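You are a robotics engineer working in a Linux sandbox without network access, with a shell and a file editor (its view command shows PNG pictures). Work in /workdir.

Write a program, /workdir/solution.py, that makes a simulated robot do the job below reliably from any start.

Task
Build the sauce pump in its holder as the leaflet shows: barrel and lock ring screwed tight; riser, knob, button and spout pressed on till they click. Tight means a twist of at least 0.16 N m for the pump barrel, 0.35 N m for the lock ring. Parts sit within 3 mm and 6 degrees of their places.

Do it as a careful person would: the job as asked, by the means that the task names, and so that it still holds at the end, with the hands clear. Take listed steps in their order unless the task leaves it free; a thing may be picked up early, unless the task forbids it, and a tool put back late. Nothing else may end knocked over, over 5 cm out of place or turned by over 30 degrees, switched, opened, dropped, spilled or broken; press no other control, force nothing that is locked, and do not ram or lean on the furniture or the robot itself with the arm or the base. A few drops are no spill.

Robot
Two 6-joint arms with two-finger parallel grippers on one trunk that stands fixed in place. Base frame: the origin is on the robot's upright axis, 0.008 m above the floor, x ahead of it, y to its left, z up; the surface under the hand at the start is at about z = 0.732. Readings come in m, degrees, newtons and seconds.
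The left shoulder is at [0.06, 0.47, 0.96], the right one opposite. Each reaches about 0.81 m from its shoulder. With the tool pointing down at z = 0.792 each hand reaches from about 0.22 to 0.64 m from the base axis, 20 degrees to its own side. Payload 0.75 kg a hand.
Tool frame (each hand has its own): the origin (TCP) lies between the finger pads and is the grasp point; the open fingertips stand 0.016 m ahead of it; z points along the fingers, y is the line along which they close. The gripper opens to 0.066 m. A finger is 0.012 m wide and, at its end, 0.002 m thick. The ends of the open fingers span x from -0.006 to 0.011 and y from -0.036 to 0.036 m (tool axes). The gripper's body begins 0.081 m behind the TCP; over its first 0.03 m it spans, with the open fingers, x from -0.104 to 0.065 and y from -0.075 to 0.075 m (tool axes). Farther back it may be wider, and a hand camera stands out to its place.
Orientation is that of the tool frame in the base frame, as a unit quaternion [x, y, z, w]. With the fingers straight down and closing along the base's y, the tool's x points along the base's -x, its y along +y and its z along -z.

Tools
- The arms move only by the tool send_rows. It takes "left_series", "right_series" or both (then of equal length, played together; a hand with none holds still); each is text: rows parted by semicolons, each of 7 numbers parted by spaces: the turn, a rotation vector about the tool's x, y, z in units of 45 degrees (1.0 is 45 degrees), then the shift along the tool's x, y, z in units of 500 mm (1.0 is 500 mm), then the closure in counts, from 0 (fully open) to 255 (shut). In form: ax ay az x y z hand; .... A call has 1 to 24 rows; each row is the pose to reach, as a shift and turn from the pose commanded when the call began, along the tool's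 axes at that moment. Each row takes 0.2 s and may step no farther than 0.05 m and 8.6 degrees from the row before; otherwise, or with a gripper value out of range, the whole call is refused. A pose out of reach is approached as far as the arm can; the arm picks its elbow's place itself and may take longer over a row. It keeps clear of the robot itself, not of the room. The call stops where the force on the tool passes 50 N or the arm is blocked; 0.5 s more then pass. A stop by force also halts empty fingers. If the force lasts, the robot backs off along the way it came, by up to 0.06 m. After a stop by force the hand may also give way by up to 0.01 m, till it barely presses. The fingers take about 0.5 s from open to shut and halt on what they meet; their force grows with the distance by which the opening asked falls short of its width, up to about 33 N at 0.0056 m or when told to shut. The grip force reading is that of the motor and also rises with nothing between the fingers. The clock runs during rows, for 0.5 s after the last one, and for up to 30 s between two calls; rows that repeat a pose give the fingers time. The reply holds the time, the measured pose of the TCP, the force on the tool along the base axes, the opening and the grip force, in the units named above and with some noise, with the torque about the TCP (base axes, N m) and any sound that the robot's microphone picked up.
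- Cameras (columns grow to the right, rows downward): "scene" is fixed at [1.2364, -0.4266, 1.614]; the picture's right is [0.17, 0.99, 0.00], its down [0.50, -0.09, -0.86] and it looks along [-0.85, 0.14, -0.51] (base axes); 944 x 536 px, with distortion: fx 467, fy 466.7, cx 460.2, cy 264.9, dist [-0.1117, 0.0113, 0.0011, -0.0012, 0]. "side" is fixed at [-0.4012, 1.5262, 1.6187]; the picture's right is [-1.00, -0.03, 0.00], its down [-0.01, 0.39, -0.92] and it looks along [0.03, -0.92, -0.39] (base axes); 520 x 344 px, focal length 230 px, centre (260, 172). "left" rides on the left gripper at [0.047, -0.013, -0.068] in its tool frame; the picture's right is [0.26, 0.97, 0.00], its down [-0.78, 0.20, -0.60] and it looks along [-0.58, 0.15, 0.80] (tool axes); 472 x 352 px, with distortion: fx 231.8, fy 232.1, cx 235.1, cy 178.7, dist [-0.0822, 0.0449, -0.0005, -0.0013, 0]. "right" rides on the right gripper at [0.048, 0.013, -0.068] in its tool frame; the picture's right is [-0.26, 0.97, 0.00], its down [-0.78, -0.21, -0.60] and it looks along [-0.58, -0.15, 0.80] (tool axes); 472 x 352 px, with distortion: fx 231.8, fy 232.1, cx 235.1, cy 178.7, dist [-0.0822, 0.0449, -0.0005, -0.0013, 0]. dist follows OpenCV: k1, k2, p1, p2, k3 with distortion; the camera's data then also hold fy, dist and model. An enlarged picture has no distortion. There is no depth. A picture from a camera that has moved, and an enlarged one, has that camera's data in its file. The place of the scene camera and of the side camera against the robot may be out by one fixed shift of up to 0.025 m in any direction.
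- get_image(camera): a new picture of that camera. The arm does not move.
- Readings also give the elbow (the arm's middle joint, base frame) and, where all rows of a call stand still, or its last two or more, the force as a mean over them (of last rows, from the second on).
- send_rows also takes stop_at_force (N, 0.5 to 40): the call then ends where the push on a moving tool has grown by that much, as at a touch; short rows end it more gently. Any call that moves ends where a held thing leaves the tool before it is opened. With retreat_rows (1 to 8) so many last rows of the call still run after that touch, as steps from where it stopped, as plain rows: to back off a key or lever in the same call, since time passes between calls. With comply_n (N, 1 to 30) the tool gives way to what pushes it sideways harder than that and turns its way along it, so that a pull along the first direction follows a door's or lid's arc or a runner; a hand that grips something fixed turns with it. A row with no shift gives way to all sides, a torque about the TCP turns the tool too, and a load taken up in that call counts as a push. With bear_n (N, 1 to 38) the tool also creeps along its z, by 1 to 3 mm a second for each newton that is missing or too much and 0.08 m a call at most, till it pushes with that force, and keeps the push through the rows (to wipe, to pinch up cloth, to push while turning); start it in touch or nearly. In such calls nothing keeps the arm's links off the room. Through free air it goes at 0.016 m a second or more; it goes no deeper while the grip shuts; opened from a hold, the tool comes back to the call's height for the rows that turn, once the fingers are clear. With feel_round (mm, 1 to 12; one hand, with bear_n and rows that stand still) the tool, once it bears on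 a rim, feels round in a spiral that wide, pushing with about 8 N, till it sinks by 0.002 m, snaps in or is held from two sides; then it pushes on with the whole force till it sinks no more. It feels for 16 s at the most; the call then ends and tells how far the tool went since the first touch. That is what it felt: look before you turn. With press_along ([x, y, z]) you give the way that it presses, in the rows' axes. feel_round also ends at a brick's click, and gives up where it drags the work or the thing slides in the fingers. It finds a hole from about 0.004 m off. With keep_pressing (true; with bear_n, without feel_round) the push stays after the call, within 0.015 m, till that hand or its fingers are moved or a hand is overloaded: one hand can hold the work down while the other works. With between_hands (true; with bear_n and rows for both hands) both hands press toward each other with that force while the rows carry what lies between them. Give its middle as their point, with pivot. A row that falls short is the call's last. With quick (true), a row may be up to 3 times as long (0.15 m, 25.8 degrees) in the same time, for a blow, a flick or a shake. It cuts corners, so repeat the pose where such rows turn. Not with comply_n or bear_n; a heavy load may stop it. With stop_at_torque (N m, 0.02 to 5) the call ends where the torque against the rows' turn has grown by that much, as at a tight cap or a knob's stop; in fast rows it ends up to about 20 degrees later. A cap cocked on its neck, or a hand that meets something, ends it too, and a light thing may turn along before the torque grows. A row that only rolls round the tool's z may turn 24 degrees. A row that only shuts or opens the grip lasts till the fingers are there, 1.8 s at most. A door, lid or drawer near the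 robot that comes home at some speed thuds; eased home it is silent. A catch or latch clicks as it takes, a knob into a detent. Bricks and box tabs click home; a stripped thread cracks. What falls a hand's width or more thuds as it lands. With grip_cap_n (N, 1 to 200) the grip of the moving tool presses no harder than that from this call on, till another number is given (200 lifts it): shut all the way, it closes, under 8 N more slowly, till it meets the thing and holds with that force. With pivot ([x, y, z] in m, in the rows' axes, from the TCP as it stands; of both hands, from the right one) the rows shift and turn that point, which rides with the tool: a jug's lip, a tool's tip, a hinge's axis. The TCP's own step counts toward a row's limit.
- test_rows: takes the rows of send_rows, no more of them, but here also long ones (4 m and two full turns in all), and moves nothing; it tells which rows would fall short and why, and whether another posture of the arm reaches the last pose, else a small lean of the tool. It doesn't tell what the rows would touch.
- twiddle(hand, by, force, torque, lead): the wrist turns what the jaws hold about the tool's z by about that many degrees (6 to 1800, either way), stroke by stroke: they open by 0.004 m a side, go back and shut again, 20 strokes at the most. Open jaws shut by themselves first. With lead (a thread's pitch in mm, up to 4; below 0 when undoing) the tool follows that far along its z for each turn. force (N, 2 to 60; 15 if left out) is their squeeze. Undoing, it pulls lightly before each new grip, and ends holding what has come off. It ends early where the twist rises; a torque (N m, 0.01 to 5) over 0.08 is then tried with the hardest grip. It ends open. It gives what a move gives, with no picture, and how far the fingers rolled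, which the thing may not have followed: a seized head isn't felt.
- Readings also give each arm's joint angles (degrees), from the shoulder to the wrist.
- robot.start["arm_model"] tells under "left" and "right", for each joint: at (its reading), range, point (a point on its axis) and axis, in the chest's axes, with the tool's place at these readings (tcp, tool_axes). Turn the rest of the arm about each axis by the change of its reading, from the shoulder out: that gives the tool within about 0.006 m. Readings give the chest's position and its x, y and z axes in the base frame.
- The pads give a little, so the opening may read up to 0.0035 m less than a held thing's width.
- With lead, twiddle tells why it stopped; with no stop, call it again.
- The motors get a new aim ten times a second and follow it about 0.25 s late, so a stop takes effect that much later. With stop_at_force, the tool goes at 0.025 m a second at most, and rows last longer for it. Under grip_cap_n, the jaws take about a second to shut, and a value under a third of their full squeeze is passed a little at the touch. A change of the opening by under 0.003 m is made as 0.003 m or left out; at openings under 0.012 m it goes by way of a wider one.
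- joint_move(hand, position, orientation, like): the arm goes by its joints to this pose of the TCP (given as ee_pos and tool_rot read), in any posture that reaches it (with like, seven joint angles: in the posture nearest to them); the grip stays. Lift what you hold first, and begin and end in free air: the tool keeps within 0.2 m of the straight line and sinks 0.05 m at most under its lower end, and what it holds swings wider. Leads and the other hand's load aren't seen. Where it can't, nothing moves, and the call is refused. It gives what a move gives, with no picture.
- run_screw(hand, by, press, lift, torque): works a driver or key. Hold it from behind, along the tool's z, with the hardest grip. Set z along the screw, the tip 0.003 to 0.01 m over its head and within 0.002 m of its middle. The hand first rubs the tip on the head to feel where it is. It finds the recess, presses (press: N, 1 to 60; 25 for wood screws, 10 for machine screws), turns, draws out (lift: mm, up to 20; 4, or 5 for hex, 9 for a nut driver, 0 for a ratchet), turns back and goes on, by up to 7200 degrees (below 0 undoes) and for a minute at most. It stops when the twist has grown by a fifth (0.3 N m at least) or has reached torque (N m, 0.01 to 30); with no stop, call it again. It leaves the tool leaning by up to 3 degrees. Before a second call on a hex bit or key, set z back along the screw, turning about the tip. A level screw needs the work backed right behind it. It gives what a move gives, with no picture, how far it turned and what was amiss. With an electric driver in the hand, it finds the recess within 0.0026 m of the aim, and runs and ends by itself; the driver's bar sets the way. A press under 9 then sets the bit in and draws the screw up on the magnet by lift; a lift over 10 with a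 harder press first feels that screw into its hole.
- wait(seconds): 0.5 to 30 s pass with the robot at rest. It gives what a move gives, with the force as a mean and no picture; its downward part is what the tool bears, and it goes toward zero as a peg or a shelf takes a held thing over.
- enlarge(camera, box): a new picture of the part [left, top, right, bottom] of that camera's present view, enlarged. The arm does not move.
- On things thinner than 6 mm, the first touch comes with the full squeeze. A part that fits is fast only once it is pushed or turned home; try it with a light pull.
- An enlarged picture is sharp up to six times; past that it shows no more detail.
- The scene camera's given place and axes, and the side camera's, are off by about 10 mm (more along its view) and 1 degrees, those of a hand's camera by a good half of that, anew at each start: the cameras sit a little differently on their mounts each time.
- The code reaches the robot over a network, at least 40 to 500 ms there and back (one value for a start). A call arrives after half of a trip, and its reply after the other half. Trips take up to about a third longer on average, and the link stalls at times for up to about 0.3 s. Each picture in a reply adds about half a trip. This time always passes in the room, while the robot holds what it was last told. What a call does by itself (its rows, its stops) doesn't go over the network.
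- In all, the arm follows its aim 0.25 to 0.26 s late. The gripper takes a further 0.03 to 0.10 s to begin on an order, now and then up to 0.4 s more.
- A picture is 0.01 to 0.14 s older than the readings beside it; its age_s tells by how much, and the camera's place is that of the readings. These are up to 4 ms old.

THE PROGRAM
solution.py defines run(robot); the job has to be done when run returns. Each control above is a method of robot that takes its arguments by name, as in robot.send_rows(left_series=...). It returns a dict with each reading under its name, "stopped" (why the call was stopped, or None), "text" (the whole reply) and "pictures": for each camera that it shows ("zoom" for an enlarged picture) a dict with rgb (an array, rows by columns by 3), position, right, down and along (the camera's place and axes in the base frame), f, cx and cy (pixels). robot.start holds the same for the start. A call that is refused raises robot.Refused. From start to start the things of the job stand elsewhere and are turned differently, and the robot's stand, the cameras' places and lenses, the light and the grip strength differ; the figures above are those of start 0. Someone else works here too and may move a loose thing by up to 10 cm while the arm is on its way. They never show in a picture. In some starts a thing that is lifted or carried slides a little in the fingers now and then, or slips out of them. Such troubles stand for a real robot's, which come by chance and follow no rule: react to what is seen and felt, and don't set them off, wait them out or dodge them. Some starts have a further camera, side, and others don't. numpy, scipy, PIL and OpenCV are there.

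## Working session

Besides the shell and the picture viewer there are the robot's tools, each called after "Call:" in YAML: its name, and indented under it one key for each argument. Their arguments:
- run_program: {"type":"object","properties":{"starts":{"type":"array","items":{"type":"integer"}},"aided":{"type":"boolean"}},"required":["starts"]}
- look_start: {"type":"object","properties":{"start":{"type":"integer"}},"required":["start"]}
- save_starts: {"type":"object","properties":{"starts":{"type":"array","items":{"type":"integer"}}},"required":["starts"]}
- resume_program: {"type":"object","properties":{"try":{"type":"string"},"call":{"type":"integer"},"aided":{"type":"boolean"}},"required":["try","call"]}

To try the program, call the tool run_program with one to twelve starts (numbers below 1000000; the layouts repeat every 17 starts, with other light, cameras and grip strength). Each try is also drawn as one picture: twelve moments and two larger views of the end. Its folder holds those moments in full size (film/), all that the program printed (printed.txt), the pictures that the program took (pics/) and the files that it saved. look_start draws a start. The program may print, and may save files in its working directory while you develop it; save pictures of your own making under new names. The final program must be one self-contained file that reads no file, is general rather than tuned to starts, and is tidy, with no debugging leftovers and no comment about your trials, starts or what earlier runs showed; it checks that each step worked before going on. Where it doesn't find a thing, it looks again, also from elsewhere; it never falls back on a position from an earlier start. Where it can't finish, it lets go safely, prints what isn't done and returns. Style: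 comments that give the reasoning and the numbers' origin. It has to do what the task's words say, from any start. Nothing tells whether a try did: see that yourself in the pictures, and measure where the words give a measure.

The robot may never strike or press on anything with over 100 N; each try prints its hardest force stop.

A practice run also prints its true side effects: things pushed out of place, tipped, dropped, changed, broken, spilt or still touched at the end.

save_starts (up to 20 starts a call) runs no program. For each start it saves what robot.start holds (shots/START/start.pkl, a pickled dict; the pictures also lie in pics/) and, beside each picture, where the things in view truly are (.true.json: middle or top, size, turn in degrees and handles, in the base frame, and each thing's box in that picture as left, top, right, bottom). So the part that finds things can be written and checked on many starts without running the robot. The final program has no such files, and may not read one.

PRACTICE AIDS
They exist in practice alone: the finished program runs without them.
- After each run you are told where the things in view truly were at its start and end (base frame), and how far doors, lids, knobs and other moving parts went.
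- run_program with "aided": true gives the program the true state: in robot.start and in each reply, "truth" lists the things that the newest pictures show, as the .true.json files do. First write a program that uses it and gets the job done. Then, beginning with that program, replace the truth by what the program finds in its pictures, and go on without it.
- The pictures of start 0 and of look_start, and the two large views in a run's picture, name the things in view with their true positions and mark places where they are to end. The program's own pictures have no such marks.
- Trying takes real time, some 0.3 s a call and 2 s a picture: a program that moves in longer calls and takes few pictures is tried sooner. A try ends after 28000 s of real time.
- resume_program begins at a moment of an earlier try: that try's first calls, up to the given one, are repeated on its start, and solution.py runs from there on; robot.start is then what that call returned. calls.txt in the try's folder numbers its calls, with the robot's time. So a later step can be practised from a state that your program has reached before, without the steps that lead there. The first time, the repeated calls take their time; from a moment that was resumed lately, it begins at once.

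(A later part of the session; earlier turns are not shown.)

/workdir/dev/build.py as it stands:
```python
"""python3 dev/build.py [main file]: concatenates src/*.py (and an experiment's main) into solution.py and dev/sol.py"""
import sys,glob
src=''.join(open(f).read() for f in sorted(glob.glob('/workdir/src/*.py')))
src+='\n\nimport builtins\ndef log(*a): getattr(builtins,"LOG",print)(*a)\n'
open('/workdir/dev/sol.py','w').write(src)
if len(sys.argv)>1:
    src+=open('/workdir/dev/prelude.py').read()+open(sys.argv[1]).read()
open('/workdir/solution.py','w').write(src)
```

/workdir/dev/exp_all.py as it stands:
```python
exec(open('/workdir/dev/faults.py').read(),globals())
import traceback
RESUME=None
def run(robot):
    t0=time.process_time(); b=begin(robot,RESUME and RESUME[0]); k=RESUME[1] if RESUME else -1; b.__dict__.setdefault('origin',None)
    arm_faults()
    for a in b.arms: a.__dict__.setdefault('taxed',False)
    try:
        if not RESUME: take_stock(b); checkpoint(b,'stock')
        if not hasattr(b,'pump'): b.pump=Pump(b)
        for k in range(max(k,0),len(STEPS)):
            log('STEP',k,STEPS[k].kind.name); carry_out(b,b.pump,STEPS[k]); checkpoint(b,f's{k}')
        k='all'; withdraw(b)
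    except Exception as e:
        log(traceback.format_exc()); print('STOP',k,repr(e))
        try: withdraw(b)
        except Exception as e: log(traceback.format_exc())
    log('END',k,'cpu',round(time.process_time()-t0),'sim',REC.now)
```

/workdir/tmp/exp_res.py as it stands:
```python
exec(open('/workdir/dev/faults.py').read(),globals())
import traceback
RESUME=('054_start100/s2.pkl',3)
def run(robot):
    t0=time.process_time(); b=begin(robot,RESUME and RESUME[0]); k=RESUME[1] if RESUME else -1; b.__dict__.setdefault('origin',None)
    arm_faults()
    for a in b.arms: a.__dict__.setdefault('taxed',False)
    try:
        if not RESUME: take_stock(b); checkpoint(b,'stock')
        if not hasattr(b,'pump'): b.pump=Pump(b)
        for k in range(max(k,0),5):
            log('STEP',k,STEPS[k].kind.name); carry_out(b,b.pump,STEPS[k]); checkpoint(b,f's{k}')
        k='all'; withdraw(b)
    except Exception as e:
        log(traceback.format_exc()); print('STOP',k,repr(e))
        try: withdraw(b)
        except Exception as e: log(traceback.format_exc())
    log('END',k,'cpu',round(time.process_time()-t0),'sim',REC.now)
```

```bash
cd /workdir && ls && wc -l src/*.py && cat dev/go.sh dev/ed.py
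```

```text
dev
pics
runs
shots
solution.py
src
start0
tmp
   108 src/a_geometry.py
   304 src/b_arm.py
    64 src/c_view.py
    96 src/d_calibrate.py
   189 src/e_shapes.py
   161 src/f_parts.py
    27 src/g_gripper.py
   154 src/h_fit.py
   206 src/i_find.py
   185 src/j_bench.py
   198 src/k_search.py
   227 src/l_plan.py
   303 src/m_handle.py
   488 src/n_build.py
  2710 total
#!/bin/bash
# dev/go.sh            -> full run;  dev/go.sh 040_start17 s3 -> resume after checkpoint s3 (prints the call number)
cd /workdir; rm -rf tmp/fault_taken; mkdir tmp/fault_taken; echo faults: $(cat tmp/faults.txt | tr '\n' '|')
if [ -z "$1" ]; then python3 dev/build.py dev/exp_all.py; exit; fi
n=$([ "$2" = stock ] && echo 0 || echo $(( ${2#s} + 1 )))
sed "s|^RESUME=None|RESUME=('$1/$2.pkl',$n)|" dev/exp_all.py > tmp/exp_res.py; python3 dev/build.py tmp/exp_res.py
grep "checkpoint $2$" runs/$1/log.txt
def sub(p,*pairs):
    p='/workdir/src/'+p if '/' not in p else '/workdir/'+p; s=open(p).read()
    for a,b in pairs:
        if isinstance(a,tuple): i=s.index(a[0]); j=s.index(a[1],i) if a[1] else len(s); s=s[:i]+b+s[j:]
        else: assert a in s,(p,a); s=s.replace(a,b)
    open(p,'w').write(s)
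```

```bash
cd /workdir && cat src/b_arm.py
```

```text
# ---------------------------------------------------------------- arms

# Link lengths and joint ranges as in robot.start["arm_model"], whose third joint is a dummy.
JOINTS = [0, 1, 3, 4, 5, 6]
UPPER_ARM = np.array([0.06, 0.0, 0.30])
FOREARM, HAND = 0.30, 0.1997
# The ranges are narrowed to stay clear of the stretched elbow and the straight wrist.
LOWEST = np.radians([-120, -70, 24, -110, 10, -173])
HIGHEST = np.radians([120, 69.7, 165, 110, 122, 173])
FULL_GAP = 0.066
STIFFNESS = np.array([150, 290, 370, 80, 135, 18])  # N m a radian, measured against the fixed holder
EASE = (0.5, 0.33, 0.22, 0.16, 0.12, 0.09, 0.06, 0.03, 0)
HEAVY, TOO_HEAVY = 1.3, 1.45  # kg m: from these moments on a shoulder of usual strength lifts only slowly, or not at all


def levers(q):
    """How far out from the shoulder the elbow, the wrist and the TCP are."""
    _, shoulder, elbow, forearm, wrist, _ = np.moveaxis(q, -1, 0)
    out, up = np.sin(shoulder + elbow), np.cos(shoulder + elbow)
    return np.cumsum([UPPER_ARM[0] * np.cos(shoulder) + UPPER_ARM[2] * np.sin(shoulder), FOREARM * out,
                      HAND * (np.cos(wrist) * out + np.sin(wrist) * np.cos(forearm) * up)], axis=0)


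def burden(q, load):
    """The moment on the shoulder, with the arm's own mass lumped at these three points."""
    return np.tensordot([0.8, 1.0, 0.45 + load], levers(q), 1)


def dragged(run):
    """The signed share of its drag that each joint has built up in turning so far one way. A bending elbow takes longest."""
    return np.clip(run / np.radians([0.15, 0.15, 1.5 if run[2] < 0 else 0.3, 0.15, 0.15, 0.15]), -1, 1)


class Arm:
    """One arm. Poses and joints given to it are true ones: its calibration turns them into the motors' terms."""

    def __init__(self, robot, name):
        self.robot, self.name = robot, name
        self.side = 1 if name == "left" else -1
        self.shoulder = np.array([0.06, 0.47 * self.side, 0.96])
        self.gain, self.offset = np.ones(6), np.zeros(6)
        self.closure = self.snaps = self.load = 0
        self.taxed = False  # whether the shoulder has been at its limit with the present load
        self.read(robot.start)
        self.aim, self.doubt, self.stickiness = self.motors.copy(), np.full(6, 8.0), np.ones(6)
        self.given_mount = inverse(self.forward(self.motors)) @ given_place(robot.start["pictures"][name])
        self.mount = self.given_mount
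        self.lens = robot.start["pictures"][name]

    def chain(self, q):
        """The tool's pose, and a point on each joint's axis and its direction. The left arm mirrors the right."""
        s = -self.side
        r = rot([0, 0, s * q[0]])
        axes = [s * UP, r[:, 1], r[:, 1]]
        r = r @ rot([0, q[1], 0])
        elbow = self.shoulder + r @ UPPER_ARM
        r = r @ rot([0, q[2] - np.pi / 2, 0])
        wrist = elbow + FOREARM * r[:, 0]
        axes.append(s * r[:, 0])
        r = r @ rot([s * q[3], 0, 0])
        axes.append(r[:, 1])
        r = r @ rot([0, q[4], 0])
        axes.append(s * r[:, 0])
        r = r @ rot([s * q[5], 0, 0])
        tool = pose(np.column_stack([-r[:, 2], r[:, 1], r[:, 0]]), wrist + HAND * r[:, 0])
        return tool, np.array([self.shoulder, self.shoulder, elbow, wrist, wrist, wrist]), np.array(axes)

    def forward(self, q):
        return self.chain(q)[0]

    def solve(self, tools):
        """Joints (elbow up, wrist bent down) for one pose or a stack of them, and whether the arm can take them."""
        tools = np.asarray(tools)
        reach = tools[..., :3, 3] - HAND * tools[..., :3, 2] - self.shoulder
        heading = np.arctan2(reach[..., 1], reach[..., 0])
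        out, span = np.hypot(reach[..., 0], reach[..., 1]), np.linalg.norm(reach, axis=-1)
        upper, crank = length(UPPER_ARM), np.arctan2(UPPER_ARM[0], UPPER_ARM[2])
        bend = np.arccos(np.clip((span ** 2 - upper ** 2 - FOREARM ** 2) / (2 * upper * FOREARM), -1, 1))
        rise = np.arctan2(FOREARM * np.sin(bend), upper + FOREARM * np.cos(bend))
        q1, q2 = np.arctan2(out, reach[..., 2]) - rise - crank, bend + crank
        pitch = q1 + q2 - np.pi / 2
        along = np.stack([np.cos(heading) * np.cos(pitch), np.sin(heading) * np.cos(pitch), -np.sin(pitch)], -1)
        across = np.stack([-np.sin(heading), np.cos(heading), 0 * heading], -1)
        normal = np.cross(along, across)
        x, y, z = (tools[..., :3, k] for k in range(3))
        q3 = np.arctan2((z * across).sum(-1), -(z * normal).sum(-1))
        q4 = np.arccos(np.clip((z * along).sum(-1), -1, 1))
        q5 = np.arctan2((y * along).sum(-1), -(x * along).sum(-1))
        s = -self.side
        q = np.stack([s * heading, q1, q2, s * q3, q4, s * q5], -1)
        return q, self.clear_of_body(tools) & (self.overshoot(q) < 0)

    def clear_of_body(self, tools):
        """The robot keeps the hands this far from the platform that it stands on, and from the shoulder's post."""
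        x, y, z = np.moveaxis(tools[..., :3, :3] @ HAND_CORNERS.T + tools[..., :3, 3:], -2, 0)
        return (((x > 0.21) | (z > 0.845)) & (np.hypot(x - self.shoulder[0], y - self.shoulder[1]) > 0.1)).all(-1)

    def overshoot(self, q):
        """How far a posture lies beyond the joints' ranges."""
        return np.maximum(self.actual(LOWEST) - q, q - self.actual(HIGHEST)).max(-1)

    def reaches(self, tools):
        return bool(np.all(self.solve(tools)[1]))

    def postures(self, tools):
        """Joints for poses that were planned to be in range, and may since have shifted a little."""
        q = self.solve(tools)[0]
        if np.any(self.overshoot(q) > np.radians(5)):
            raise Trouble("the arm does not reach there")
        return q

    def inward(self, point):
        return unit((self.shoulder - point) * [1, 1, 0])

    def actual(self, motors):
        return motors * self.gain + self.offset

    def as_read(self, q):
        return (np.asarray(q) - self.offset) / self.gain

    @property
    def q(self):
        return self.actual(self.motors)

    @property
    def tool(self):
        return self.forward(self.q)

    def read(self, reply):
        """Take in a reply. The joints read to 0.1 degrees only, so the TCP's place (0.1 mm) sharpens them."""
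        self.reply = reply
        coarse = np.radians(np.array(reply[self.name + "_joint angles"])[JOINTS])
        tool, points, axes = self.chain(coarse)
        lever = np.cross(axes, tool[:3, 3] - points).T
        miss = np.array(reply[self.name + "_ee_pos"]) - tool[:3, 3]
        self.motors = coarse + lever.T @ np.linalg.solve(lever @ lever.T + 0.02 * np.eye(3), miss)
        self.gap = reply[self.name + "_finger_gap"]
        self.force = np.array(reply[self.name + "_ft_force"])
        self.moment = np.array(reply[self.name + "_moment"])
        self.snaps += any(sound in str(reply.get("heard")) for sound in ("snap", "click"))

    def friction(self, q):
        """How far each joint sags beyond its aim, and how far friction makes it drag behind.

        Measured on both arms. The shoulder's figures grow with the wrist's distance and with the load.
        """
        reach = levers(q) @ [0, 1, 1.05 * self.load]
        return (np.radians([0, 2.4 * reach + 0.13, 0.4 + 0.55 * self.load, 0, 0, 0]),
                np.radians([0.16, 1.2 * reach + 0.52, 0.35, 0.17, 0.2, 0.2]) * self.stickiness)

    def steps(self, start, end):
        """Aims from start to end, halved until each is within what a row may step."""
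        shift, turn = distance(self.forward(start), self.forward(end))
        if shift < 0.048 and turn < 8.3:
            return [end]
        return self.steps(start, (start + end) / 2) + self.steps((start + end) / 2, end)

    def send(self, aims):
        """Play aims as rows."""
        rows = [row for start, end in zip([self.aim, *aims], aims) for row in self.steps(start, end)]
        for first in range(0, len(rows), 24):
            origin, text = inverse(self.forward(self.aim)), []
            for aim in rows[first:first + 24]:
                step = origin @ self.forward(aim)
                numbers = np.r_[np.degrees(rotvec(step[:3, :3])) / 45, step[:3, 3] / 0.5]
                text.append(" ".join(f"{n:.5f}" for n in numbers) + f" {self.closure}")
            self.aim = aim
            self.read(self.robot.send_rows(**{self.name + "_series": ";".join(text)}))
            self.taxed = self.labours() or self.taxed and self.load > 0
            if self.reply["stopped"]:
                self.aim, self.doubt = self.motors.copy(), np.full(6, 8.0)
                if "left the tool" in self.reply["stopped"]:
                    raise Lost("it slipped out of the fingers")
                raise Trouble("the arm is blocked")
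            if "out of reach" in self.reply["text"]:
                self.aim, self.doubt = self.motors - self.friction(self.motors)[0], np.full(6, 8.0)
                raise Trouble("the arm does not reach there")

    def labours(self):
        """Whether a heavy load makes the shoulder trail its aim by more than friction explains."""
        return self.load > 0.1 and (self.motors - self.aim - sum(self.friction(self.motors)))[1] > np.radians(0.8)

    def spared(self, path, point=(0, 0, 0)):
        """The path with the other joints making a taxed shoulder's small moves. The tool tilts a little about a point for it."""
        path = np.array(path)
        if self.taxed and np.abs(path[:, 1] - self.q[1]).max() < np.radians(3.5):
            for q in path:
                tool, joints, axes = self.chain(q)
                effects = np.hstack([np.cross(axes, apply(tool, point) - joints), 0.01 * axes])
                others = np.linalg.lstsq(np.delete(effects, 1, 0).T, effects[1], rcond=None)[0]
                q += np.insert(others, 1, -1) * (q[1] - self.q[1])
        return path

    def lead(self, path):
        """Aims that take the joints through postures against their friction, and how far each last turns one way."""
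        aims, last, run = [], self.motors, np.zeros(6)
        for q in self.as_read(path):
            sag, drag = self.friction(q)
            step = np.where(np.abs(q - last) > np.radians(0.03), q - last, 0)
            last, run = last + step, np.where(step * run < 0, 0, run) + step
            aims.append(q - sag + drag * dragged(run))
        return aims, run

    def paced(self, path):
        """The path in steps that the shoulder keeps up with; if it falls far behind, the robot stops as if blocked."""
        result = [self.q]
        for q in path:
            pace = np.radians(0.15 if self.taxed else max(18 * (HEAVY - burden(q, self.load)), 0.35))
            result.extend(np.linspace(result[-1], q, int(max(result[-1][1] - q[1], 0) / pace) + 2)[1:])
        return result[1:]

    def follow(self, path, ease=False):
        """Go through postures in free air."""
        path = self.paced(path)
        aims, run = self.lead(path)
        step = path[-1] - (path[-2] if len(path) > 1 else self.q)
        # Ending in tiny steps halves the scatter. After a fast end the wrist needs a little longer to arrive.
        tail = EASE if ease else [0] * int(min(1 + np.degrees(np.abs(step).max()) / 2, 3))
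        self.send(aims[:-1] + [aims[-1] - share * step for share in tail])
        if not self.labours():
            self.learn(dragged(run), np.abs(np.degrees(run)) > ([0.6, 0.04, 0.04, 0.6, 0.6, 0.6] if ease else 0.6))

    def bear(self, tools, force, point=(0, 0, 0)):
        """Go through poses in touch with the work, pushing a point of the tool down.

        Each joint is wound up by its own share of the load. Aiming lower instead would also push the work sideways.
        """
        path = self.spared(self.postures(tools), point)
        aims = self.lead(path)[0]
        for aim, q in zip(aims, path):
            tool, joints, axes = self.chain(q)
            torques = -force * np.cross(axes, apply(tool, point) - joints)[:, 2]
            if force:
                sag, drag = self.friction(q)
                aim[1] = self.as_read(q)[1] - sag[1] + drag[1]
            aim += torques / STIFFNESS
        self.send(aims)

    def learn(self, ways, moved):
        """Correct the aim and the friction: a joint that was just moved one way trails by exactly its drag."""
        sag, drag = self.friction(self.motors)
        lead = self.motors - sag - self.aim
        miss = np.where(moved, lead + ways * drag, lead - np.clip(lead, -drag, drag))
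        gain = self.doubt / (self.doubt + 1)
        self.aim = self.aim + gain * miss
        self.stickiness = np.clip(self.stickiness * (1 - 0.15 * (1 - gain) * moved * ways * miss / drag), 0.5, 1.6)
        self.doubt = np.where(moved, self.doubt * (1 - gain) + 0.25, self.doubt)

    def line(self, start, goal, step=0.03):
        shift, turn = distance(start, goal)
        count = int(max(shift / step, turn / 7)) + 1
        return self.postures([between(start, goal, (k + 1) / count) for k in range(count)])

    def arc(self, start, goal, step=0.04):
        """Postures from start to goal with all joints turning evenly, which never leaves their ranges."""
        coarse = [self.forward(start + (goal - start) * k / 8) for k in range(9)]
        shift, turn = np.max([distance(a, b) for a, b in zip(coarse, coarse[1:])], axis=0) * 8
        count = int(max(shift / step, turn / 7.5)) + 1
        return np.array([start + (goal - start) * (k + 1) / count for k in range(count)])

    def move(self, goal, step=0.03):
        self.follow(self.line(self.tool, goal, step))

    def settle(self, goal, way, tolerance, point=(0, 0, 0), tries=5):
        """Come to a pose along a way, and come again while a point of the tool misses by more than tolerance.

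        Each move lands about a millimetre off by chance, and a small correction would not overcome the friction.
        """
        path = self.line(self.tool, goal, 5 * MM)
        for _ in range(tries):
            self.follow(self.spared(path, point), True)
            miss = apply(self.tool, point) - apply(goal, point)
            log("  settle", miss / MM, "taxed" * bool(self.taxed))
            if length(miss - 0.5 * (miss @ way) * way) < tolerance:
                return
            if length(miss) > 8 * MM and self.force[2] > 12:
                break
            path, tolerance = self.solve([shifted(goal, -back * MM * way) for back in (12, 12, 7, 3, 0)])[0], 1.15 * tolerance
        if length(miss) > 8 * MM:
            raise Trouble("the hand does not get there")

    def want_gap(self, gap):
        self.closure = int(round(255 * (1 - np.clip(gap / FULL_GAP, 0, 1))))

    def set_gap(self, gap):
        self.want_gap(gap)
        self.send([self.aim])

    def picture(self):
        return View(self.robot.get_image(camera=self.name)["pictures"][self.name], self)

    def close_up(self, points, margin=1.15):
        """An enlarged picture that just holds these points, or a plain one if they are spread widely."""
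        plain = View(self.lens, self, self.motors)
        pixels, size = plain.project(points), np.array(plain.rgb.shape[1::-1])
        low, high = np.clip(pixels.min(0), 0, size), np.clip(pixels.max(0), 0, size)
        half = size / 2 * max(margin * np.max((high - low) / size), 1 / 6)
        if half[0] > 0.42 * size[0]:
            return self.picture()
        middle = np.clip((low + high) / 2, half, size - half)
        box = [int(round(n)) for n in np.r_[middle - half, middle + half]]
        return View(self.robot.enlarge(camera=self.name, box=box)["pictures"]["zoom"], self)
```

```bash
cd /workdir && cat src/m_handle.py
```

```text
# ---------------------------------------------------------------- handling parts

SHUT = 0.5 * MM  # what the gap reads at the most with nothing between the pads
PLAY = (4, 0.8, 4, 2, 9, 2)  # a held part gives way along the pads, and turns about the line between them


def fit_in_hand(bench, grips, spread):
    """The likeliest grip near these in the held part's newest picture, and the share of the part's lines that are met."""
    thing, view = bench.held, bench.held.views[-1]
    shape, view = (SPRING_ENVELOPE, outlined(view, thing.middle)) if thing.kind is SPRING else (thing.shape, view)
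    places = [place for grip in grips for place in thing.kind.rolls(view.tool @ grip, 36 if len(grips) == 1 else 0)]
    place, share = likeliest(shape, places, [view], spread, view.tool, bench.hiders(thing))
    return share, inverse(view.tool) @ thing.kind.like(place, view.tool @ bench.grip)


def slips(bench):
    """The grips that the held part may have swung and slid to without leaving the pads."""
    down = unit(-bench.working.tool[2, :3] * [1, 0, 1])
    pads = np.array([[PAD_X, bench.working.gap / 2, z] for z in np.linspace(-TIP_Z, TIP_Z, 5)])
    grips = [turned(shifted(bench.grip, slide * MM * down), rot_y(swing), pads[3])
             for slide in (0, 12, 24, -12) for swing in sorted(range(-60, 61, 15), key=abs)]
    return [grip for grip in grips if bench.held.shape.depth(apply(inverse(grip), pads)).min() < 6 * MM] or grips[:1]


def measure_grip(bench):
    """See how the held part lies in the fingers, where it may have slid or swung round."""
    def close_look(grip):
        thing.place, thing.views = arm.tool @ grip, []
        bench.snap(arm, thing)
        near, wider = (fit_in_hand(bench, [grip], spread) for spread in ((1.2, 0.8, 1.2, 1.5, 2.5, 1.5), PLAY))
        return wider if wider[0] > near[0] + 0.03 else near

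    arm, thing = bench.working, bench.held
    if arm.gap < SHUT:
        raise Lost("it is no longer in the fingers")
    share, grip = close_look(bench.grip)
    # Some of a long part's lines are met however it lies, so only a match as good as at the pick proves its pose.
    if share < max(FOUND, 0.9 * thing.clarity * (thing.kind is not SPRING)):
        bench.snap(arm, thing, 30 * MM)
        other = fit_in_hand(bench, slips(bench), PLAY)[1]
        log(" wide", round(share, 2), round(thing.kind.apart(other, grip) / MM, 1))
        if thing.kind.apart(other, grip) > 3 * MM:
            its_share, other = close_look(other)
            share, grip = (its_share, other) if its_share > share + 0.03 else (share, grip)
    log(" in hand", round(share, 2), fmt(grip @ inverse(bench.grip)), arm.gap, true(thing.kind.name), apply(arm.tool @ grip, thing.shape.middle).round(3).tolist())
    if share > 0.7 * FOUND:
        bench.grip = grip
    elif not holds(arm, bench.width):
        raise Lost("it is no longer in the fingers")
    thing.place = arm.tool @ bench.grip


def has_shifted(bench):
    """Measure the grip again, and tell whether it has changed by more than the measurement's scatter."""
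    before = bench.grip
    measure_grip(bench)
    return bench.held.kind.apart(before, bench.grip) > 3 * MM


def check_grip(bench):
    """Look whether a rim has pushed the held part round. The old grip is kept, so that the hand backs straight out."""
    before = bench.grip
    changed, bench.grip = has_shifted(bench), before
    if changed:
        raise Trouble("it has shifted in the fingers")


def holds(arm, width):
    """Whether the fingers have shut on something of this width. The pads give by up to 3.5 mm."""
    return max(width - 4.5 * MM, SHUT) < arm.gap < width + 1.5 * MM


def hoist(bench, lift):
    """Lift the part that was just gripped. Returns False if it is better taken by another hold.

    What is too heavy for the shoulder so far out is first given more time. After that, plans shun such postures.
    Where they find no easier one, the part is drawn nearer.
    """
    arm, kind = bench.working, bench.held.kind
    arm.load, start, moment = kind.bulk.mass, arm.tool, burden(arm.q, kind.bulk.mass)
    for pull in np.repeat([0, 0.03, 0.06, 0.09], 2):
        if pull and moment < bench.limits[kind] - 0.05:
            bench.limits[kind] = moment
            return False
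        arm.move(shifted(start, lift * UP + pull * arm.inward(start[:3, 3])), 10 * MM)
        # The elbow alone makes up to half of the lift.
        if arm.tool[2, 3] - start[2, 3] > 0.75 * lift or not arm.labours():
            break
    return True


def take(bench, thing, hold, lift):
    """Pick a part up, unless it proves to lie too far off or to be too heavy for this hold."""
    arm, planned = hold.arm, thing.place
    bench.travel(arm, arm.postures(drawn_back(hold.tool, 40 * MM)), hold.gap)
    bench.snap(arm, thing)
    thing.clarity = bench.measure(thing, (3, 3, 0.8, 1, 1, 3), 1)
    log(" hover", round(thing.clarity, 2), fmt(inverse(planned) @ thing.place))
    if thing.clarity < FOUND:
        raise Lost("it is no longer there")
    if thing.kind.apart(planned, thing.place) > 5 * MM:
        return
    tool = thing.place @ inverse(planned) @ hold.tool
    arm.settle(tool, tool[:3, 2], 1.6 * MM)
    # The closing fingers centre the part between them.
    grip = shifted(inverse(arm.tool) @ thing.place, [0, -(inverse(arm.tool) @ tool)[1, 3], 0])
    arm.set_gap(0)
    log(" gap", arm.gap, round(hold.width, 4))
    if not holds(arm, hold.width):
        raise Lost("the fingers missed it")
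    bench.held, bench.grip, bench.width, bench.origin = thing, grip, hold.width, thing.place
    if hoist(bench, lift):
        measure_grip(bench)
    else:
        log(" SET BACK", bench.limits[thing.kind])
        abandon(bench, bench.origin, hold.stop.opening)


def height_over(bench, place):
    return (bench.working.tool @ bench.grip)[2, 3] - place[2, 3]


def steer(bench, place, poses, force=0):
    """Take the held part through poses over a place, pressing it down. Returns the height that it gets to."""
    bench.working.bear(poses @ inverse(bench.grip), force, bench.grip[:3, 3])
    trace(bench, place)
    # The valve block tips out of its holder if the pump is pushed aside.
    if length((bench.working.tool @ bench.grip - place)[:2, 3]) > 6 * MM:
        raise Trouble("it is pushed aside")
    return height_over(bench, place)


def glide(bench, place, heights, force=0):
    return steer(bench, place, [shifted(place, height * UP) for height in heights], force)


def sink(bench, place, lowest):
    """Lower the held part over a place until it rests, or is down to lowest. Returns its height.

    The arm gives by 1 mm for 2 N, so a step of 4 mm that is blocked presses lightly and shows as a lag.
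    Sticking joints also lag for a step or two, but then hardly any force is read.
    """
    height, stalls = height_over(bench, place), 0
    while height > lowest and stalls < (2 if bench.working.force[2] > 4 else 4):
        step = 2 * MM if stalls else min(4 * MM, height - lowest + 2 * MM)
        before, height = height, glide(bench, place, height - step * np.array([0.4, 0.7, 0.85, 0.94, 0.98, 1]), 2 * stalls)
        stalls = stalls + 1 if before - height < 0.8 * MM else 0
    trace()
    return height


def sunflower(k):
    """Points that cover a disc evenly, from its middle outward."""
    return rot_z(137.5 * k) @ [0.5 * MM * np.sqrt(k), 0, 0]


def rock(bench, place, home):
    """Walk a part down a rod that it grips, by rocking it. Under a plain push the soft arm would lunge as it frees.

    Where it stalls above the height home it is pressed harder, and a little aside in case it rests on a rim.
    """
    height, force, stalls = height_over(bench, place), 6, 0
    axis = bench.working.inward(place[:3, 3])
    while height > 1.5 * MM and force < 24:
        here = shifted(place, height * UP + sunflower(2 * stalls))
        poses = [turned(here, rot(axis * np.radians(tilt)), apply(here, bench.held.shape.middle))
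                 for tilt in (-4, 0, 4, 0) * 4 + (0,)]
        before, height = height, steer(bench, place, poses, force)
        force, stalls = (force + 2, stalls + 1) if before - height < 0.8 * MM else (max(force - 1, 5), 0)
        if before - height > 6 * MM or stalls > 1 and height < home:
            break
    trace()
    if force >= 24:
        raise Trouble("it sticks on the rod")


def peck(bench, place, rim):
    """Find the opening for a part that rests on a rim at this height. Returns the place where it went in.

    It is lifted and set down on point after point: sliding it would drag the loose parts along.
    """
    arm, bias, depth = bench.working, np.zeros(3), 3.5 * MM
    for count, offset in enumerate(map(sunflower, range(18))):
        if count % 5 == 3:
            check_grip(bench)
        spot = shifted(place, offset - bias)
        if glide(bench, spot, rim + np.r_[MM * np.array([4, 6, 6, 4, 2.5, 1.5, 0.7]), np.linspace(0, -depth, 6)]) < rim - 1.5 * MM:
            trace()
            return spot
        bias[:2] += 0.35 * ((arm.tool @ bench.grip)[:3, 3] - place[:3, 3] - offset)[:2]
        # It is to be set down with 3 to 7 N.
        depth = np.clip(depth + 0.7 * MM * np.sign(arm.force[2].clip(3, 7) - arm.force[2]), 3.5 * MM, 7 * MM)
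    trace()
    raise Trouble("it does not go in")


def feed(bench, place, lowest, home, rubbing):
    """Lower the held part into a place, past all rims. Returns the line it took.

    Below the height rubbing it grips the rod. It is in once it rests below the height home.
    """
    spot = place
    for _ in range(10):
        height = sink(bench, spot, lowest)
        if height < rubbing:
            rock(bench, place, home)
        if height < home:
            return spot
        if height >= rubbing:
            spot = peck(bench, place, height)
    raise Trouble("it does not go in")


def stir(bench, place):
    """Swivel the lid on the barrel. Its small hole may hang on the riser's shoulder unfelt, as it tips in the fingers."""
    for height in (4 * MM, 1 * MM):
        steer(bench, place, [shifted(place, height * UP) @ pose(rot_z(2.5 * np.sin(phase)), [1.2 * MM * np.cos(phase), 0, 0])
                             for phase in np.radians(range(0, 720, 36))] + [shifted(place, height * UP)] * 2)
    sink(bench, place, -1 * MM)


def back_off(arm, points):
    """Draw the hand back along its fingers until they are well clear of these points, as far as the arm can."""
    goal = None
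    for by in np.arange(20, 91, 10) * MM:
        if not arm.reaches(drawn_back(arm.tool, by)):
            break
        goal = drawn_back(arm.tool, by)
        if by > 35 * MM and hand_clearance(apply(inverse(goal), points), arm.gap)[0] > 15 * MM:
            break
    if goal is not None:
        arm.move(goal, 8 * MM)


def let_go(bench, opening):
    arm, thing = bench.working, bench.held
    arm.load = 0
    arm.bear([arm.tool] * 2, 0)
    thing.place, thing.views, bench.held = arm.tool @ bench.grip, [], None
    arm.set_gap(bench.width + opening)
    back_off(arm, thing.skin)


def abandon(bench, place, opening):
    """Lower the held part to a place right below it, or as far as it will go, and let go."""
    thing = bench.held
    with suppress(Trouble):
        sink(bench, place, 0)
    let_go(bench, opening)
    thing.place = place


def hover(bench, place, height):
    """Carry the held part to this height over a place. Returns False if it has slid so that the hold is no good."""
    arm = bench.working
    bench.travel(arm, arm.postures(shifted(place, height * UP) @ inverse(bench.grip)))
    return not has_shifted(bench)


def put_down(bench, hold):
    """Put the held part on the table, unless it has slid so that the hold is no good. Returns whether it did."""
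    thing, place = bench.held, hold.tool @ bench.grip
    if hover(bench, place, hold.stop.lift):
        if sink(bench, place, -3 * MM) > 6 * MM:
            bench.working.move(shifted(bench.working.tool, 20 * MM * UP), 10 * MM)
            bench.shunned.append(place[:2, 3])
            raise Trouble("it does not come down to the table")
        let_go(bench, hold.stop.opening)
        thing.place = thing.kind.like(hold.stop.rest.place)
    return not bench.held


def bring(bench, thing, goal, aside=False):
    """Get a part to hover over the goal, by way of stopovers if need be, and return its pose at the goal.

    With aside, get it only to a stopover.
    """
    for _ in range(12):
        hold = next_hold(bench, thing, goal, aside)
        log("hold", hold.arm.name, "lean", round(angle_between(hold.tool[:3, 2], -UP)), hold.tool[:3, 3], "pick" if not bench.held else "goal" if hold.stop is goal else "put", np.degrees(hold.arm.solve(hold.tool)[0]).round())
        if not bench.held:
            # What is stuck part way into the pump has to be lifted straight out.
            offset = goal.place[:3, 3] + goal.lift * UP - thing.place[:3, 3]
            take(bench, thing, hold, max(30 * MM, offset[2] * (length(offset[:2]) < 10 * MM)))
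        elif hold.stop is goal:
            place = hold.tool @ bench.grip
            if hover(bench, place, goal.lift):
                return place
        elif put_down(bench, hold) and aside:
            return thing.place
    raise Trouble("it keeps shifting")


def free_hand(bench):
    """Open the fingers a little and draw them back from whatever they are at."""
    arm, bench.held = bench.working, None
    arm.load = 0
    arm.bear([arm.tool] * 2, 0)
    if arm.closure == 255:
        arm.set_gap(arm.gap + OPENING)
    back_off(arm, bench.obstacles())
```

```bash
cd /workdir && sed -n 1,260p src/n_build.py
```

```text
# ---------------------------------------------------------------- building the pump

class Step:
    """How a part goes into the pump, in millimetres in the pump's frame.

    Its foot passes the first rim at the height mouth and ends at seat; the landmark is the part that shows where.
    It is let go short above the seat: there its thread begins, or the fingers can follow no farther.
    Below the height rubs it may grip the rod. If it catches on its way down, it hangs tilted by so many degrees.
    """

    def __init__(self, kind, landmark, x, mouth, seat, short=0, opening=12, snaps=False, torque=0.0, rubs=0, hangs=0):
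        self.kind, self.landmark, self.snaps, self.torque, self.hangs = kind, landmark, snaps, torque, hangs
        self.seat = pose(position=np.array([x, 0, seat]) * MM)
        self.depth, self.short, self.opening = (mouth - seat - short) * MM, short * MM, opening * MM
        self.rubbing, self.thread = (rubs - seat) * MM, self.short if torque else 0

    def goal(self, pump):
        return Stop(shifted(pump.place @ self.seat, self.short * UP), 0, self.depth + 22 * MM, self.opening)

    def holds(self, pump, thing):
        """Whether a part sits at this place, or on its thread, as closely as the cameras can tell."""
        place = shifted(pump.place @ self.seat, self.thread * UP)
        found = self.kind.like(thing.place, place)
        shift = apply(found, thing.shape.middle) - apply(place, thing.shape.middle)
        return length(shift[:2]) < 5 * MM and abs(shift[2]) < 4 * MM and distance(place, found)[1] < (self.hangs / 2 or 6)


# The order is the leaflet's.
STEPS = (Step(BLOCK, HOLDER, 0, 18, 5),
         Step(BALL, BLOCK, 0, 39, 17, short=17, opening=5),
         Step(BALL, BLOCK, SPAN, 39, 17, short=22, opening=5),
         Step(BARREL, BLOCK, 0, 39, 27, short=4, opening=24, torque=0.16),
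         Step(RISER, BLOCK, SPAN, 39, 27, opening=20, snaps=True),
         Step(SPRING, BARREL, 0, 128, 27, short=76, opening=6),
         Step(PISTON, BARREL, 0, 128, 72),
         Step(GUIDE, BARREL, 0, 178, 118, rubs=163),
         Step(LID, GUIDE, 0, 178, 112, hangs=5),
         Step(LOCK_RING, GUIDE, 0, 178, 115, short=6, torque=0.35),
         Step(RING, LOCK_RING, 0, 178, 142, rubs=163),
         Step(RING, LOCK_RING, 0, 178, 151, rubs=163),
         Step(KNOB, RING, 0, 178, 167, snaps=True),
         Step(BUTTON, KNOB, 0, 190, 185, snaps=True),
         Step(SPOUT, RISER, SPAN, 136, 119, snaps=True))
PITCH = 2 * MM
EARLY = 150  # degrees; a thread gets tight within 30 degrees of its end
HOLD_DOWN = 12  # newtons that keep the loose valve block in its holder while a thread is turned
PRESSES = range(8, 45, 6)  # newtons; a push fit takes up to about 32
PRESSING_HEIGHT = {RISER: 109 * MM, KNOB: 18 * MM, BUTTON: 15 * MM, SPOUT: 32 * MM}
TURNING_HEIGHT = {BARREL: 81 * MM, LOCK_RING: 15 * MM}  # the pads' middle: on the widest ring, with the tips clear of the lid


class Pump:
    """The parts mounted so far. They move as one, as the valve block has some play in the holder."""

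    def __init__(self, bench):
        if not any(thing.kind is HOLDER for thing in bench.things):
            bench.things.append(find_again(bench, HOLDER))
        self.holder = holder = next(thing for thing in bench.things if thing.kind is HOLDER)
        self.parts = []
        self.place = pose(rot_z(bearing(holder.place[:3, 0])), holder.place[:3, 3])

    def part(self, kind):
        return [thing for thing in (self.holder, *self.parts) if thing.kind is kind][-1]

    def loose(self, bench, *kinds):
        return [thing for thing in bench.things if thing.kind in kinds and thing not in self.parts]

    def move(self, change, landmark):
        self.place = change @ self.place
        for thing in {landmark, *self.parts}:
            thing.place = change @ thing.place

    def sighted(self, bench, landmark):
        """The share of a landmark's lines that its newest picture shows, and by how much the pump is then off."""
        turn = 0.7 if landmark.kind in (HOLDER, BLOCK) else 0.001
        place, share = fit(landmark.shape, landmark.place, landmark.views[-1:], (1.8, 1.8, 2.5, 0.001, 0.001, turn),
                           hiders=bench.hiders(landmark))
        log(" mouth", round(share, 2), (place[:3, 3] - landmark.place[:3, 3]) / MM)
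        return share, place @ inverse(landmark.place)


def peek(bench, thing, marks):
    """Take a close-up of these points of a thing, moving the hand aside just so far that its load does not hide them."""
    arm, points, choices = bench.working, bench.obstacles(), []
    room = bench.clearance(arm, arm.q, points).clip(max=SAFE) - 5 * MM
    # Under a heavy load the shoulder is better left as it is.
    toil = 10 if arm.taxed else 4 * ramp(burden(arm.q, arm.load), HEAVY - 0.1, HEAVY + 0.1)
    for reach, heading in [(0, 0), *itertools.product((0.02, 0.04, 0.06, 0.09, 0.12), range(0, 360, 30))]:
        q, fine = arm.solve(shifted(arm.tool, reach * rot_z(heading) @ arm.inward(arm.tool[:3, 3])))
        if not reach or fine and np.all(bench.clearance(arm, q, points) > room):
            eye = apply(arm.forward(q), arm.mount[:3, 3])
            again = any(length(eye - view.eye) < 15 * MM for view in thing.views)
            cost = 4 * reach + 0.05 * strain(q) + 0.5 * again + toil * abs(q[1] - arm.q[1])
            choices.append((bench.shown(arm, q, thing, marks) - cost, q))
    q = max(choices, key=itemgetter(0))[1]
    arm.follow(arm.arc(arm.q, q, 15 * MM))
    bench.held.place = arm.tool @ bench.grip
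    thing.views.append(arm.close_up(marks, 1.5))


def locate_mouth(bench, pump, step):
    """Measure the pump's place from the posture that will mount the part, so that the arm's own errors cancel."""
    landmark, mouth = pump.part(step.landmark), apply(pump.place @ step.seat, (step.short + step.depth) * UP)
    away = np.linalg.norm((landmark.skin - mouth) * [1, 1, 3], axis=1)
    marks, landmark.views = landmark.skin[away < away.min() + 15 * MM], []
    share, change = 0, None
    for _ in range(3):
        if share < 1.4 * FOUND:
            peek(bench, landmark, marks[::len(marks) // 40 + 1])
            share, change = max((share, change), pump.sighted(bench, landmark), key=itemgetter(0))
    if share < FOUND:
        raise Trouble(f"the {step.landmark.name} does not show where it should")
    pump.move(change, landmark)
    return change


def locate_part(bench, pump, thing):
    """Measure a mounted part with the hand that hovers over it: the two arms may disagree by 5 mm."""
    bench.snap(bench.working, thing)
    share, change = pump.sighted(bench, thing)
    if share > 1.2 * FOUND:
        pump.move(change, thing)


def snap_home(bench, place):
    """Press the held part ever harder until it is heard to snap in, or slides in the fingers."""
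    lowest = min(height_over(bench, place) - 4 * MM, -2.5 * MM)
    for force in PRESSES:
        if bench.working.snaps or glide(bench, place, [height_over(bench, place) - 1 * MM] * 3, force) < lowest:
            break
    trace()


def press(bench, pump, thing):
    """Press a part home with the tips of the shut fingers."""
    top, points, choices = apply(thing.place, PRESSING_HEIGHT[thing.kind] * UP), bench.obstacles(thing), []
    tip = np.array([PAD_X, 0, TIP_Z])
    for arm, lean, heading in itertools.product(bench.arms, range(0, 46, 5), SPINS):
        tool = tool_pose(top, heading, lean) @ pose(position=-tip)
        q, fine = arm.solve([tool, shifted(tool, 25 * MM * UP)])
        if fine.all() and elbow_room(points, tool, 0, 0) > 2 * MM:
            choices.append(((lean / 25) ** 2 + strain(q).max(), arm, tool))
    if not choices:
        raise Trouble("no hand can press it")
    _, arm, tool = min(choices, key=itemgetter(0))
    bench.travel(arm, arm.postures(shifted(tool, 25 * MM * UP)), 0)
    locate_part(bench, pump, thing)
    tool = shifted(tool, apply(thing.place, PRESSING_HEIGHT[thing.kind] * UP) - top)
    arm.settle(shifted(tool, 7 * MM * UP), -UP, 1.2 * MM, tip)
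    arm.snaps = 0
    for force in (0, 2, 4, *PRESSES):
        if not arm.snaps and length((arm.tool - tool)[:2, 3]) < 5 * MM:
            arm.bear([shifted(tool, (arm.tool[2, 3] - tool[2, 3] - (2 if force < 8 else 1) * MM) * UP)] * 3, force, tip)
            log(" press", force, miss(arm, tool), arm.force, extra(arm))
    arm.bear([arm.tool] * 2, 0)
    arm.move(shifted(tool, 25 * MM * UP), 8 * MM)
    if not arm.snaps:
        print(f"The {thing.kind.name} was pressed on firmly, but no click was heard.")


def draw_out(bench, place, depth):
    """Lift the held part straight out of a place. Returns whether it came clear."""
    arm = bench.working
    for more in (18 * MM, 30 * MM):
        heights = np.linspace(height_over(bench, place), depth + more, 14)
        path = arm.postures([shifted(place, height * UP) @ inverse(bench.grip) for height in heights])
        arm.follow(arm.spared(path, bench.grip[:3, 3]))
        if height_over(bench, place) > depth + 8 * MM:
            return True
    return False


def line_up(bench, pump, step, thing):
    """Get a part to hang just above its mouth. Returns its pose at its place."""
    goal = step.goal(pump)
    off = thing.middle - apply(goal.place, thing.shape.middle)
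    if not bench.held and length(off[:2]) < 5 * MM and -5 * MM < off[2] < step.rubbing:
        # It sticks on the rod. If it were lifted, the piston would come along.
        take(bench, thing, next_hold(bench, thing, goal, False), 0)
        if bench.held:
            return shifted(thing.kind.like(goal.place, thing.place), (thing.place - goal.place)[:3, 3] * [1, 1, 0])
    place = bring(bench, thing, goal)
    arm, place = bench.working, locate_mouth(bench, pump, step) @ place
    arm.follow(arm.spared(arm.line(arm.tool, shifted(place, (step.depth + 18 * MM) * UP) @ inverse(bench.grip), 12 * MM)))
    arm.settle(shifted(place, (step.depth + 4 * MM) * UP) @ inverse(bench.grip), -UP, 0.8 * MM, bench.grip[:3, 3])
    return place


def insert(bench, pump, step, thing):
    """Lower a part into its place and let go. Returns whether it was heard to snap in."""
    place = line_up(bench, pump, step, thing)
    arm = bench.working
    arm.snaps = 0
    try:
        # Heights are known to 2 mm or so. Apart from the button's, no rim is under 7 mm above a part's place.
        # What is let drop the last part of its way has but one rim to pass.
        lowest, home = (1 * MM, 0.6 * step.depth) if step.short > step.thread else (-4 * MM, min(4.5 * MM, 0.6 * step.depth))
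        if step.depth:
            place = feed(bench, place, lowest, home, step.rubbing)
        if step.hangs:
            stir(bench, place)
        elif height_over(bench, place) > max(2 * MM, step.rubbing) and not arm.snaps:
            check_grip(bench)
        if step.snaps:
            snap_home(bench, place)
    except Lost:
        raise
    except Trouble:
        trace()
        # A part that grips the rod is left there, as it would draw the piston out.
        if not arm.snaps and height_over(bench, place) > step.rubbing and draw_out(bench, place, step.depth):
            raise
    log(" release", true(thing.kind.name))
    let_go(bench, step.opening)
    return arm.snaps > 0


def shows_in_place(bench, pump, step, thing):
    """Look whether a part that was let go has come to its place: from where the hand is, then from elsewhere.

    A slight tilt shows only from the side. So does the piston, whose head looks like the barrel's bore from above.
    """
    expected = thing.kind.like(shifted(pump.place @ step.seat, step.thread * UP))
    hanging = [expected @ pose(rot_y(-step.hangs), 2 * MM * UP)] if step.hangs else []
    for slant in (55, 45) if hanging or step.kind is PISTON else (None, 5, 35):
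        thing.place = expected
        if slant:
            bench.look(thing, slant)
        else:
            bench.snap(bench.working, thing)
        share = bench.measure(thing, (1.5, 1.5, 1.5, 2, 2, 2), 1 + len(hanging), hanging)
        log(" after", round(share, 2), fmt(inverse(expected) @ thing.place), true(thing.kind.name))
        if share > max(FOUND, 0.6 * thing.clarity) and step.holds(pump, thing):
            return True
    return False


def longest_stroke(bench, thing):
    """The arm and its poses, 4 degrees apart, that turn a mounted part farthest clockwise.

    An upright hand only rolls its wrist. Where the arms are too short for that, a leaning hand circles the part.
    """
    points, centre, best = bench.obstacles(thing), apply(thing.place, TURNING_HEIGHT[thing.kind] * UP), (0, None, None)
    for arm, lean, roll in itertools.product(bench.arms, range(0, 41, 5), (0, 180)):
        tools = drawn_back(np.array([tool_pose(centre, -heading, lean, roll) for heading in range(0, 720, 4)]), PAD_Z)
        q, fine = arm.solve([tools, drawn_back(tools, 22 * MM)])
        good = fine.all(0) & (strain(q).max(0) < 1.2)
        good[1:] &= np.abs(np.diff(q[0], axis=0)).max(1) < 0.3
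        for run in np.split(np.arange(len(tools)), np.nonzero(~good)[0]):
            run = run[1:73]
            merit = len(run) * np.exp(-lean / 30 - strain(q[0, run]).sum() / (len(run) + 1))
            if merit > best[0] and all(elbow_room(points, tool, FULL_GAP, FULL_GAP) > 0 for tool in tools[run[::4]]):
                best = merit, arm, tools[run]
    if best[1] is None:
        raise Trouble("no hand can turn it")
    return best[1:]
```

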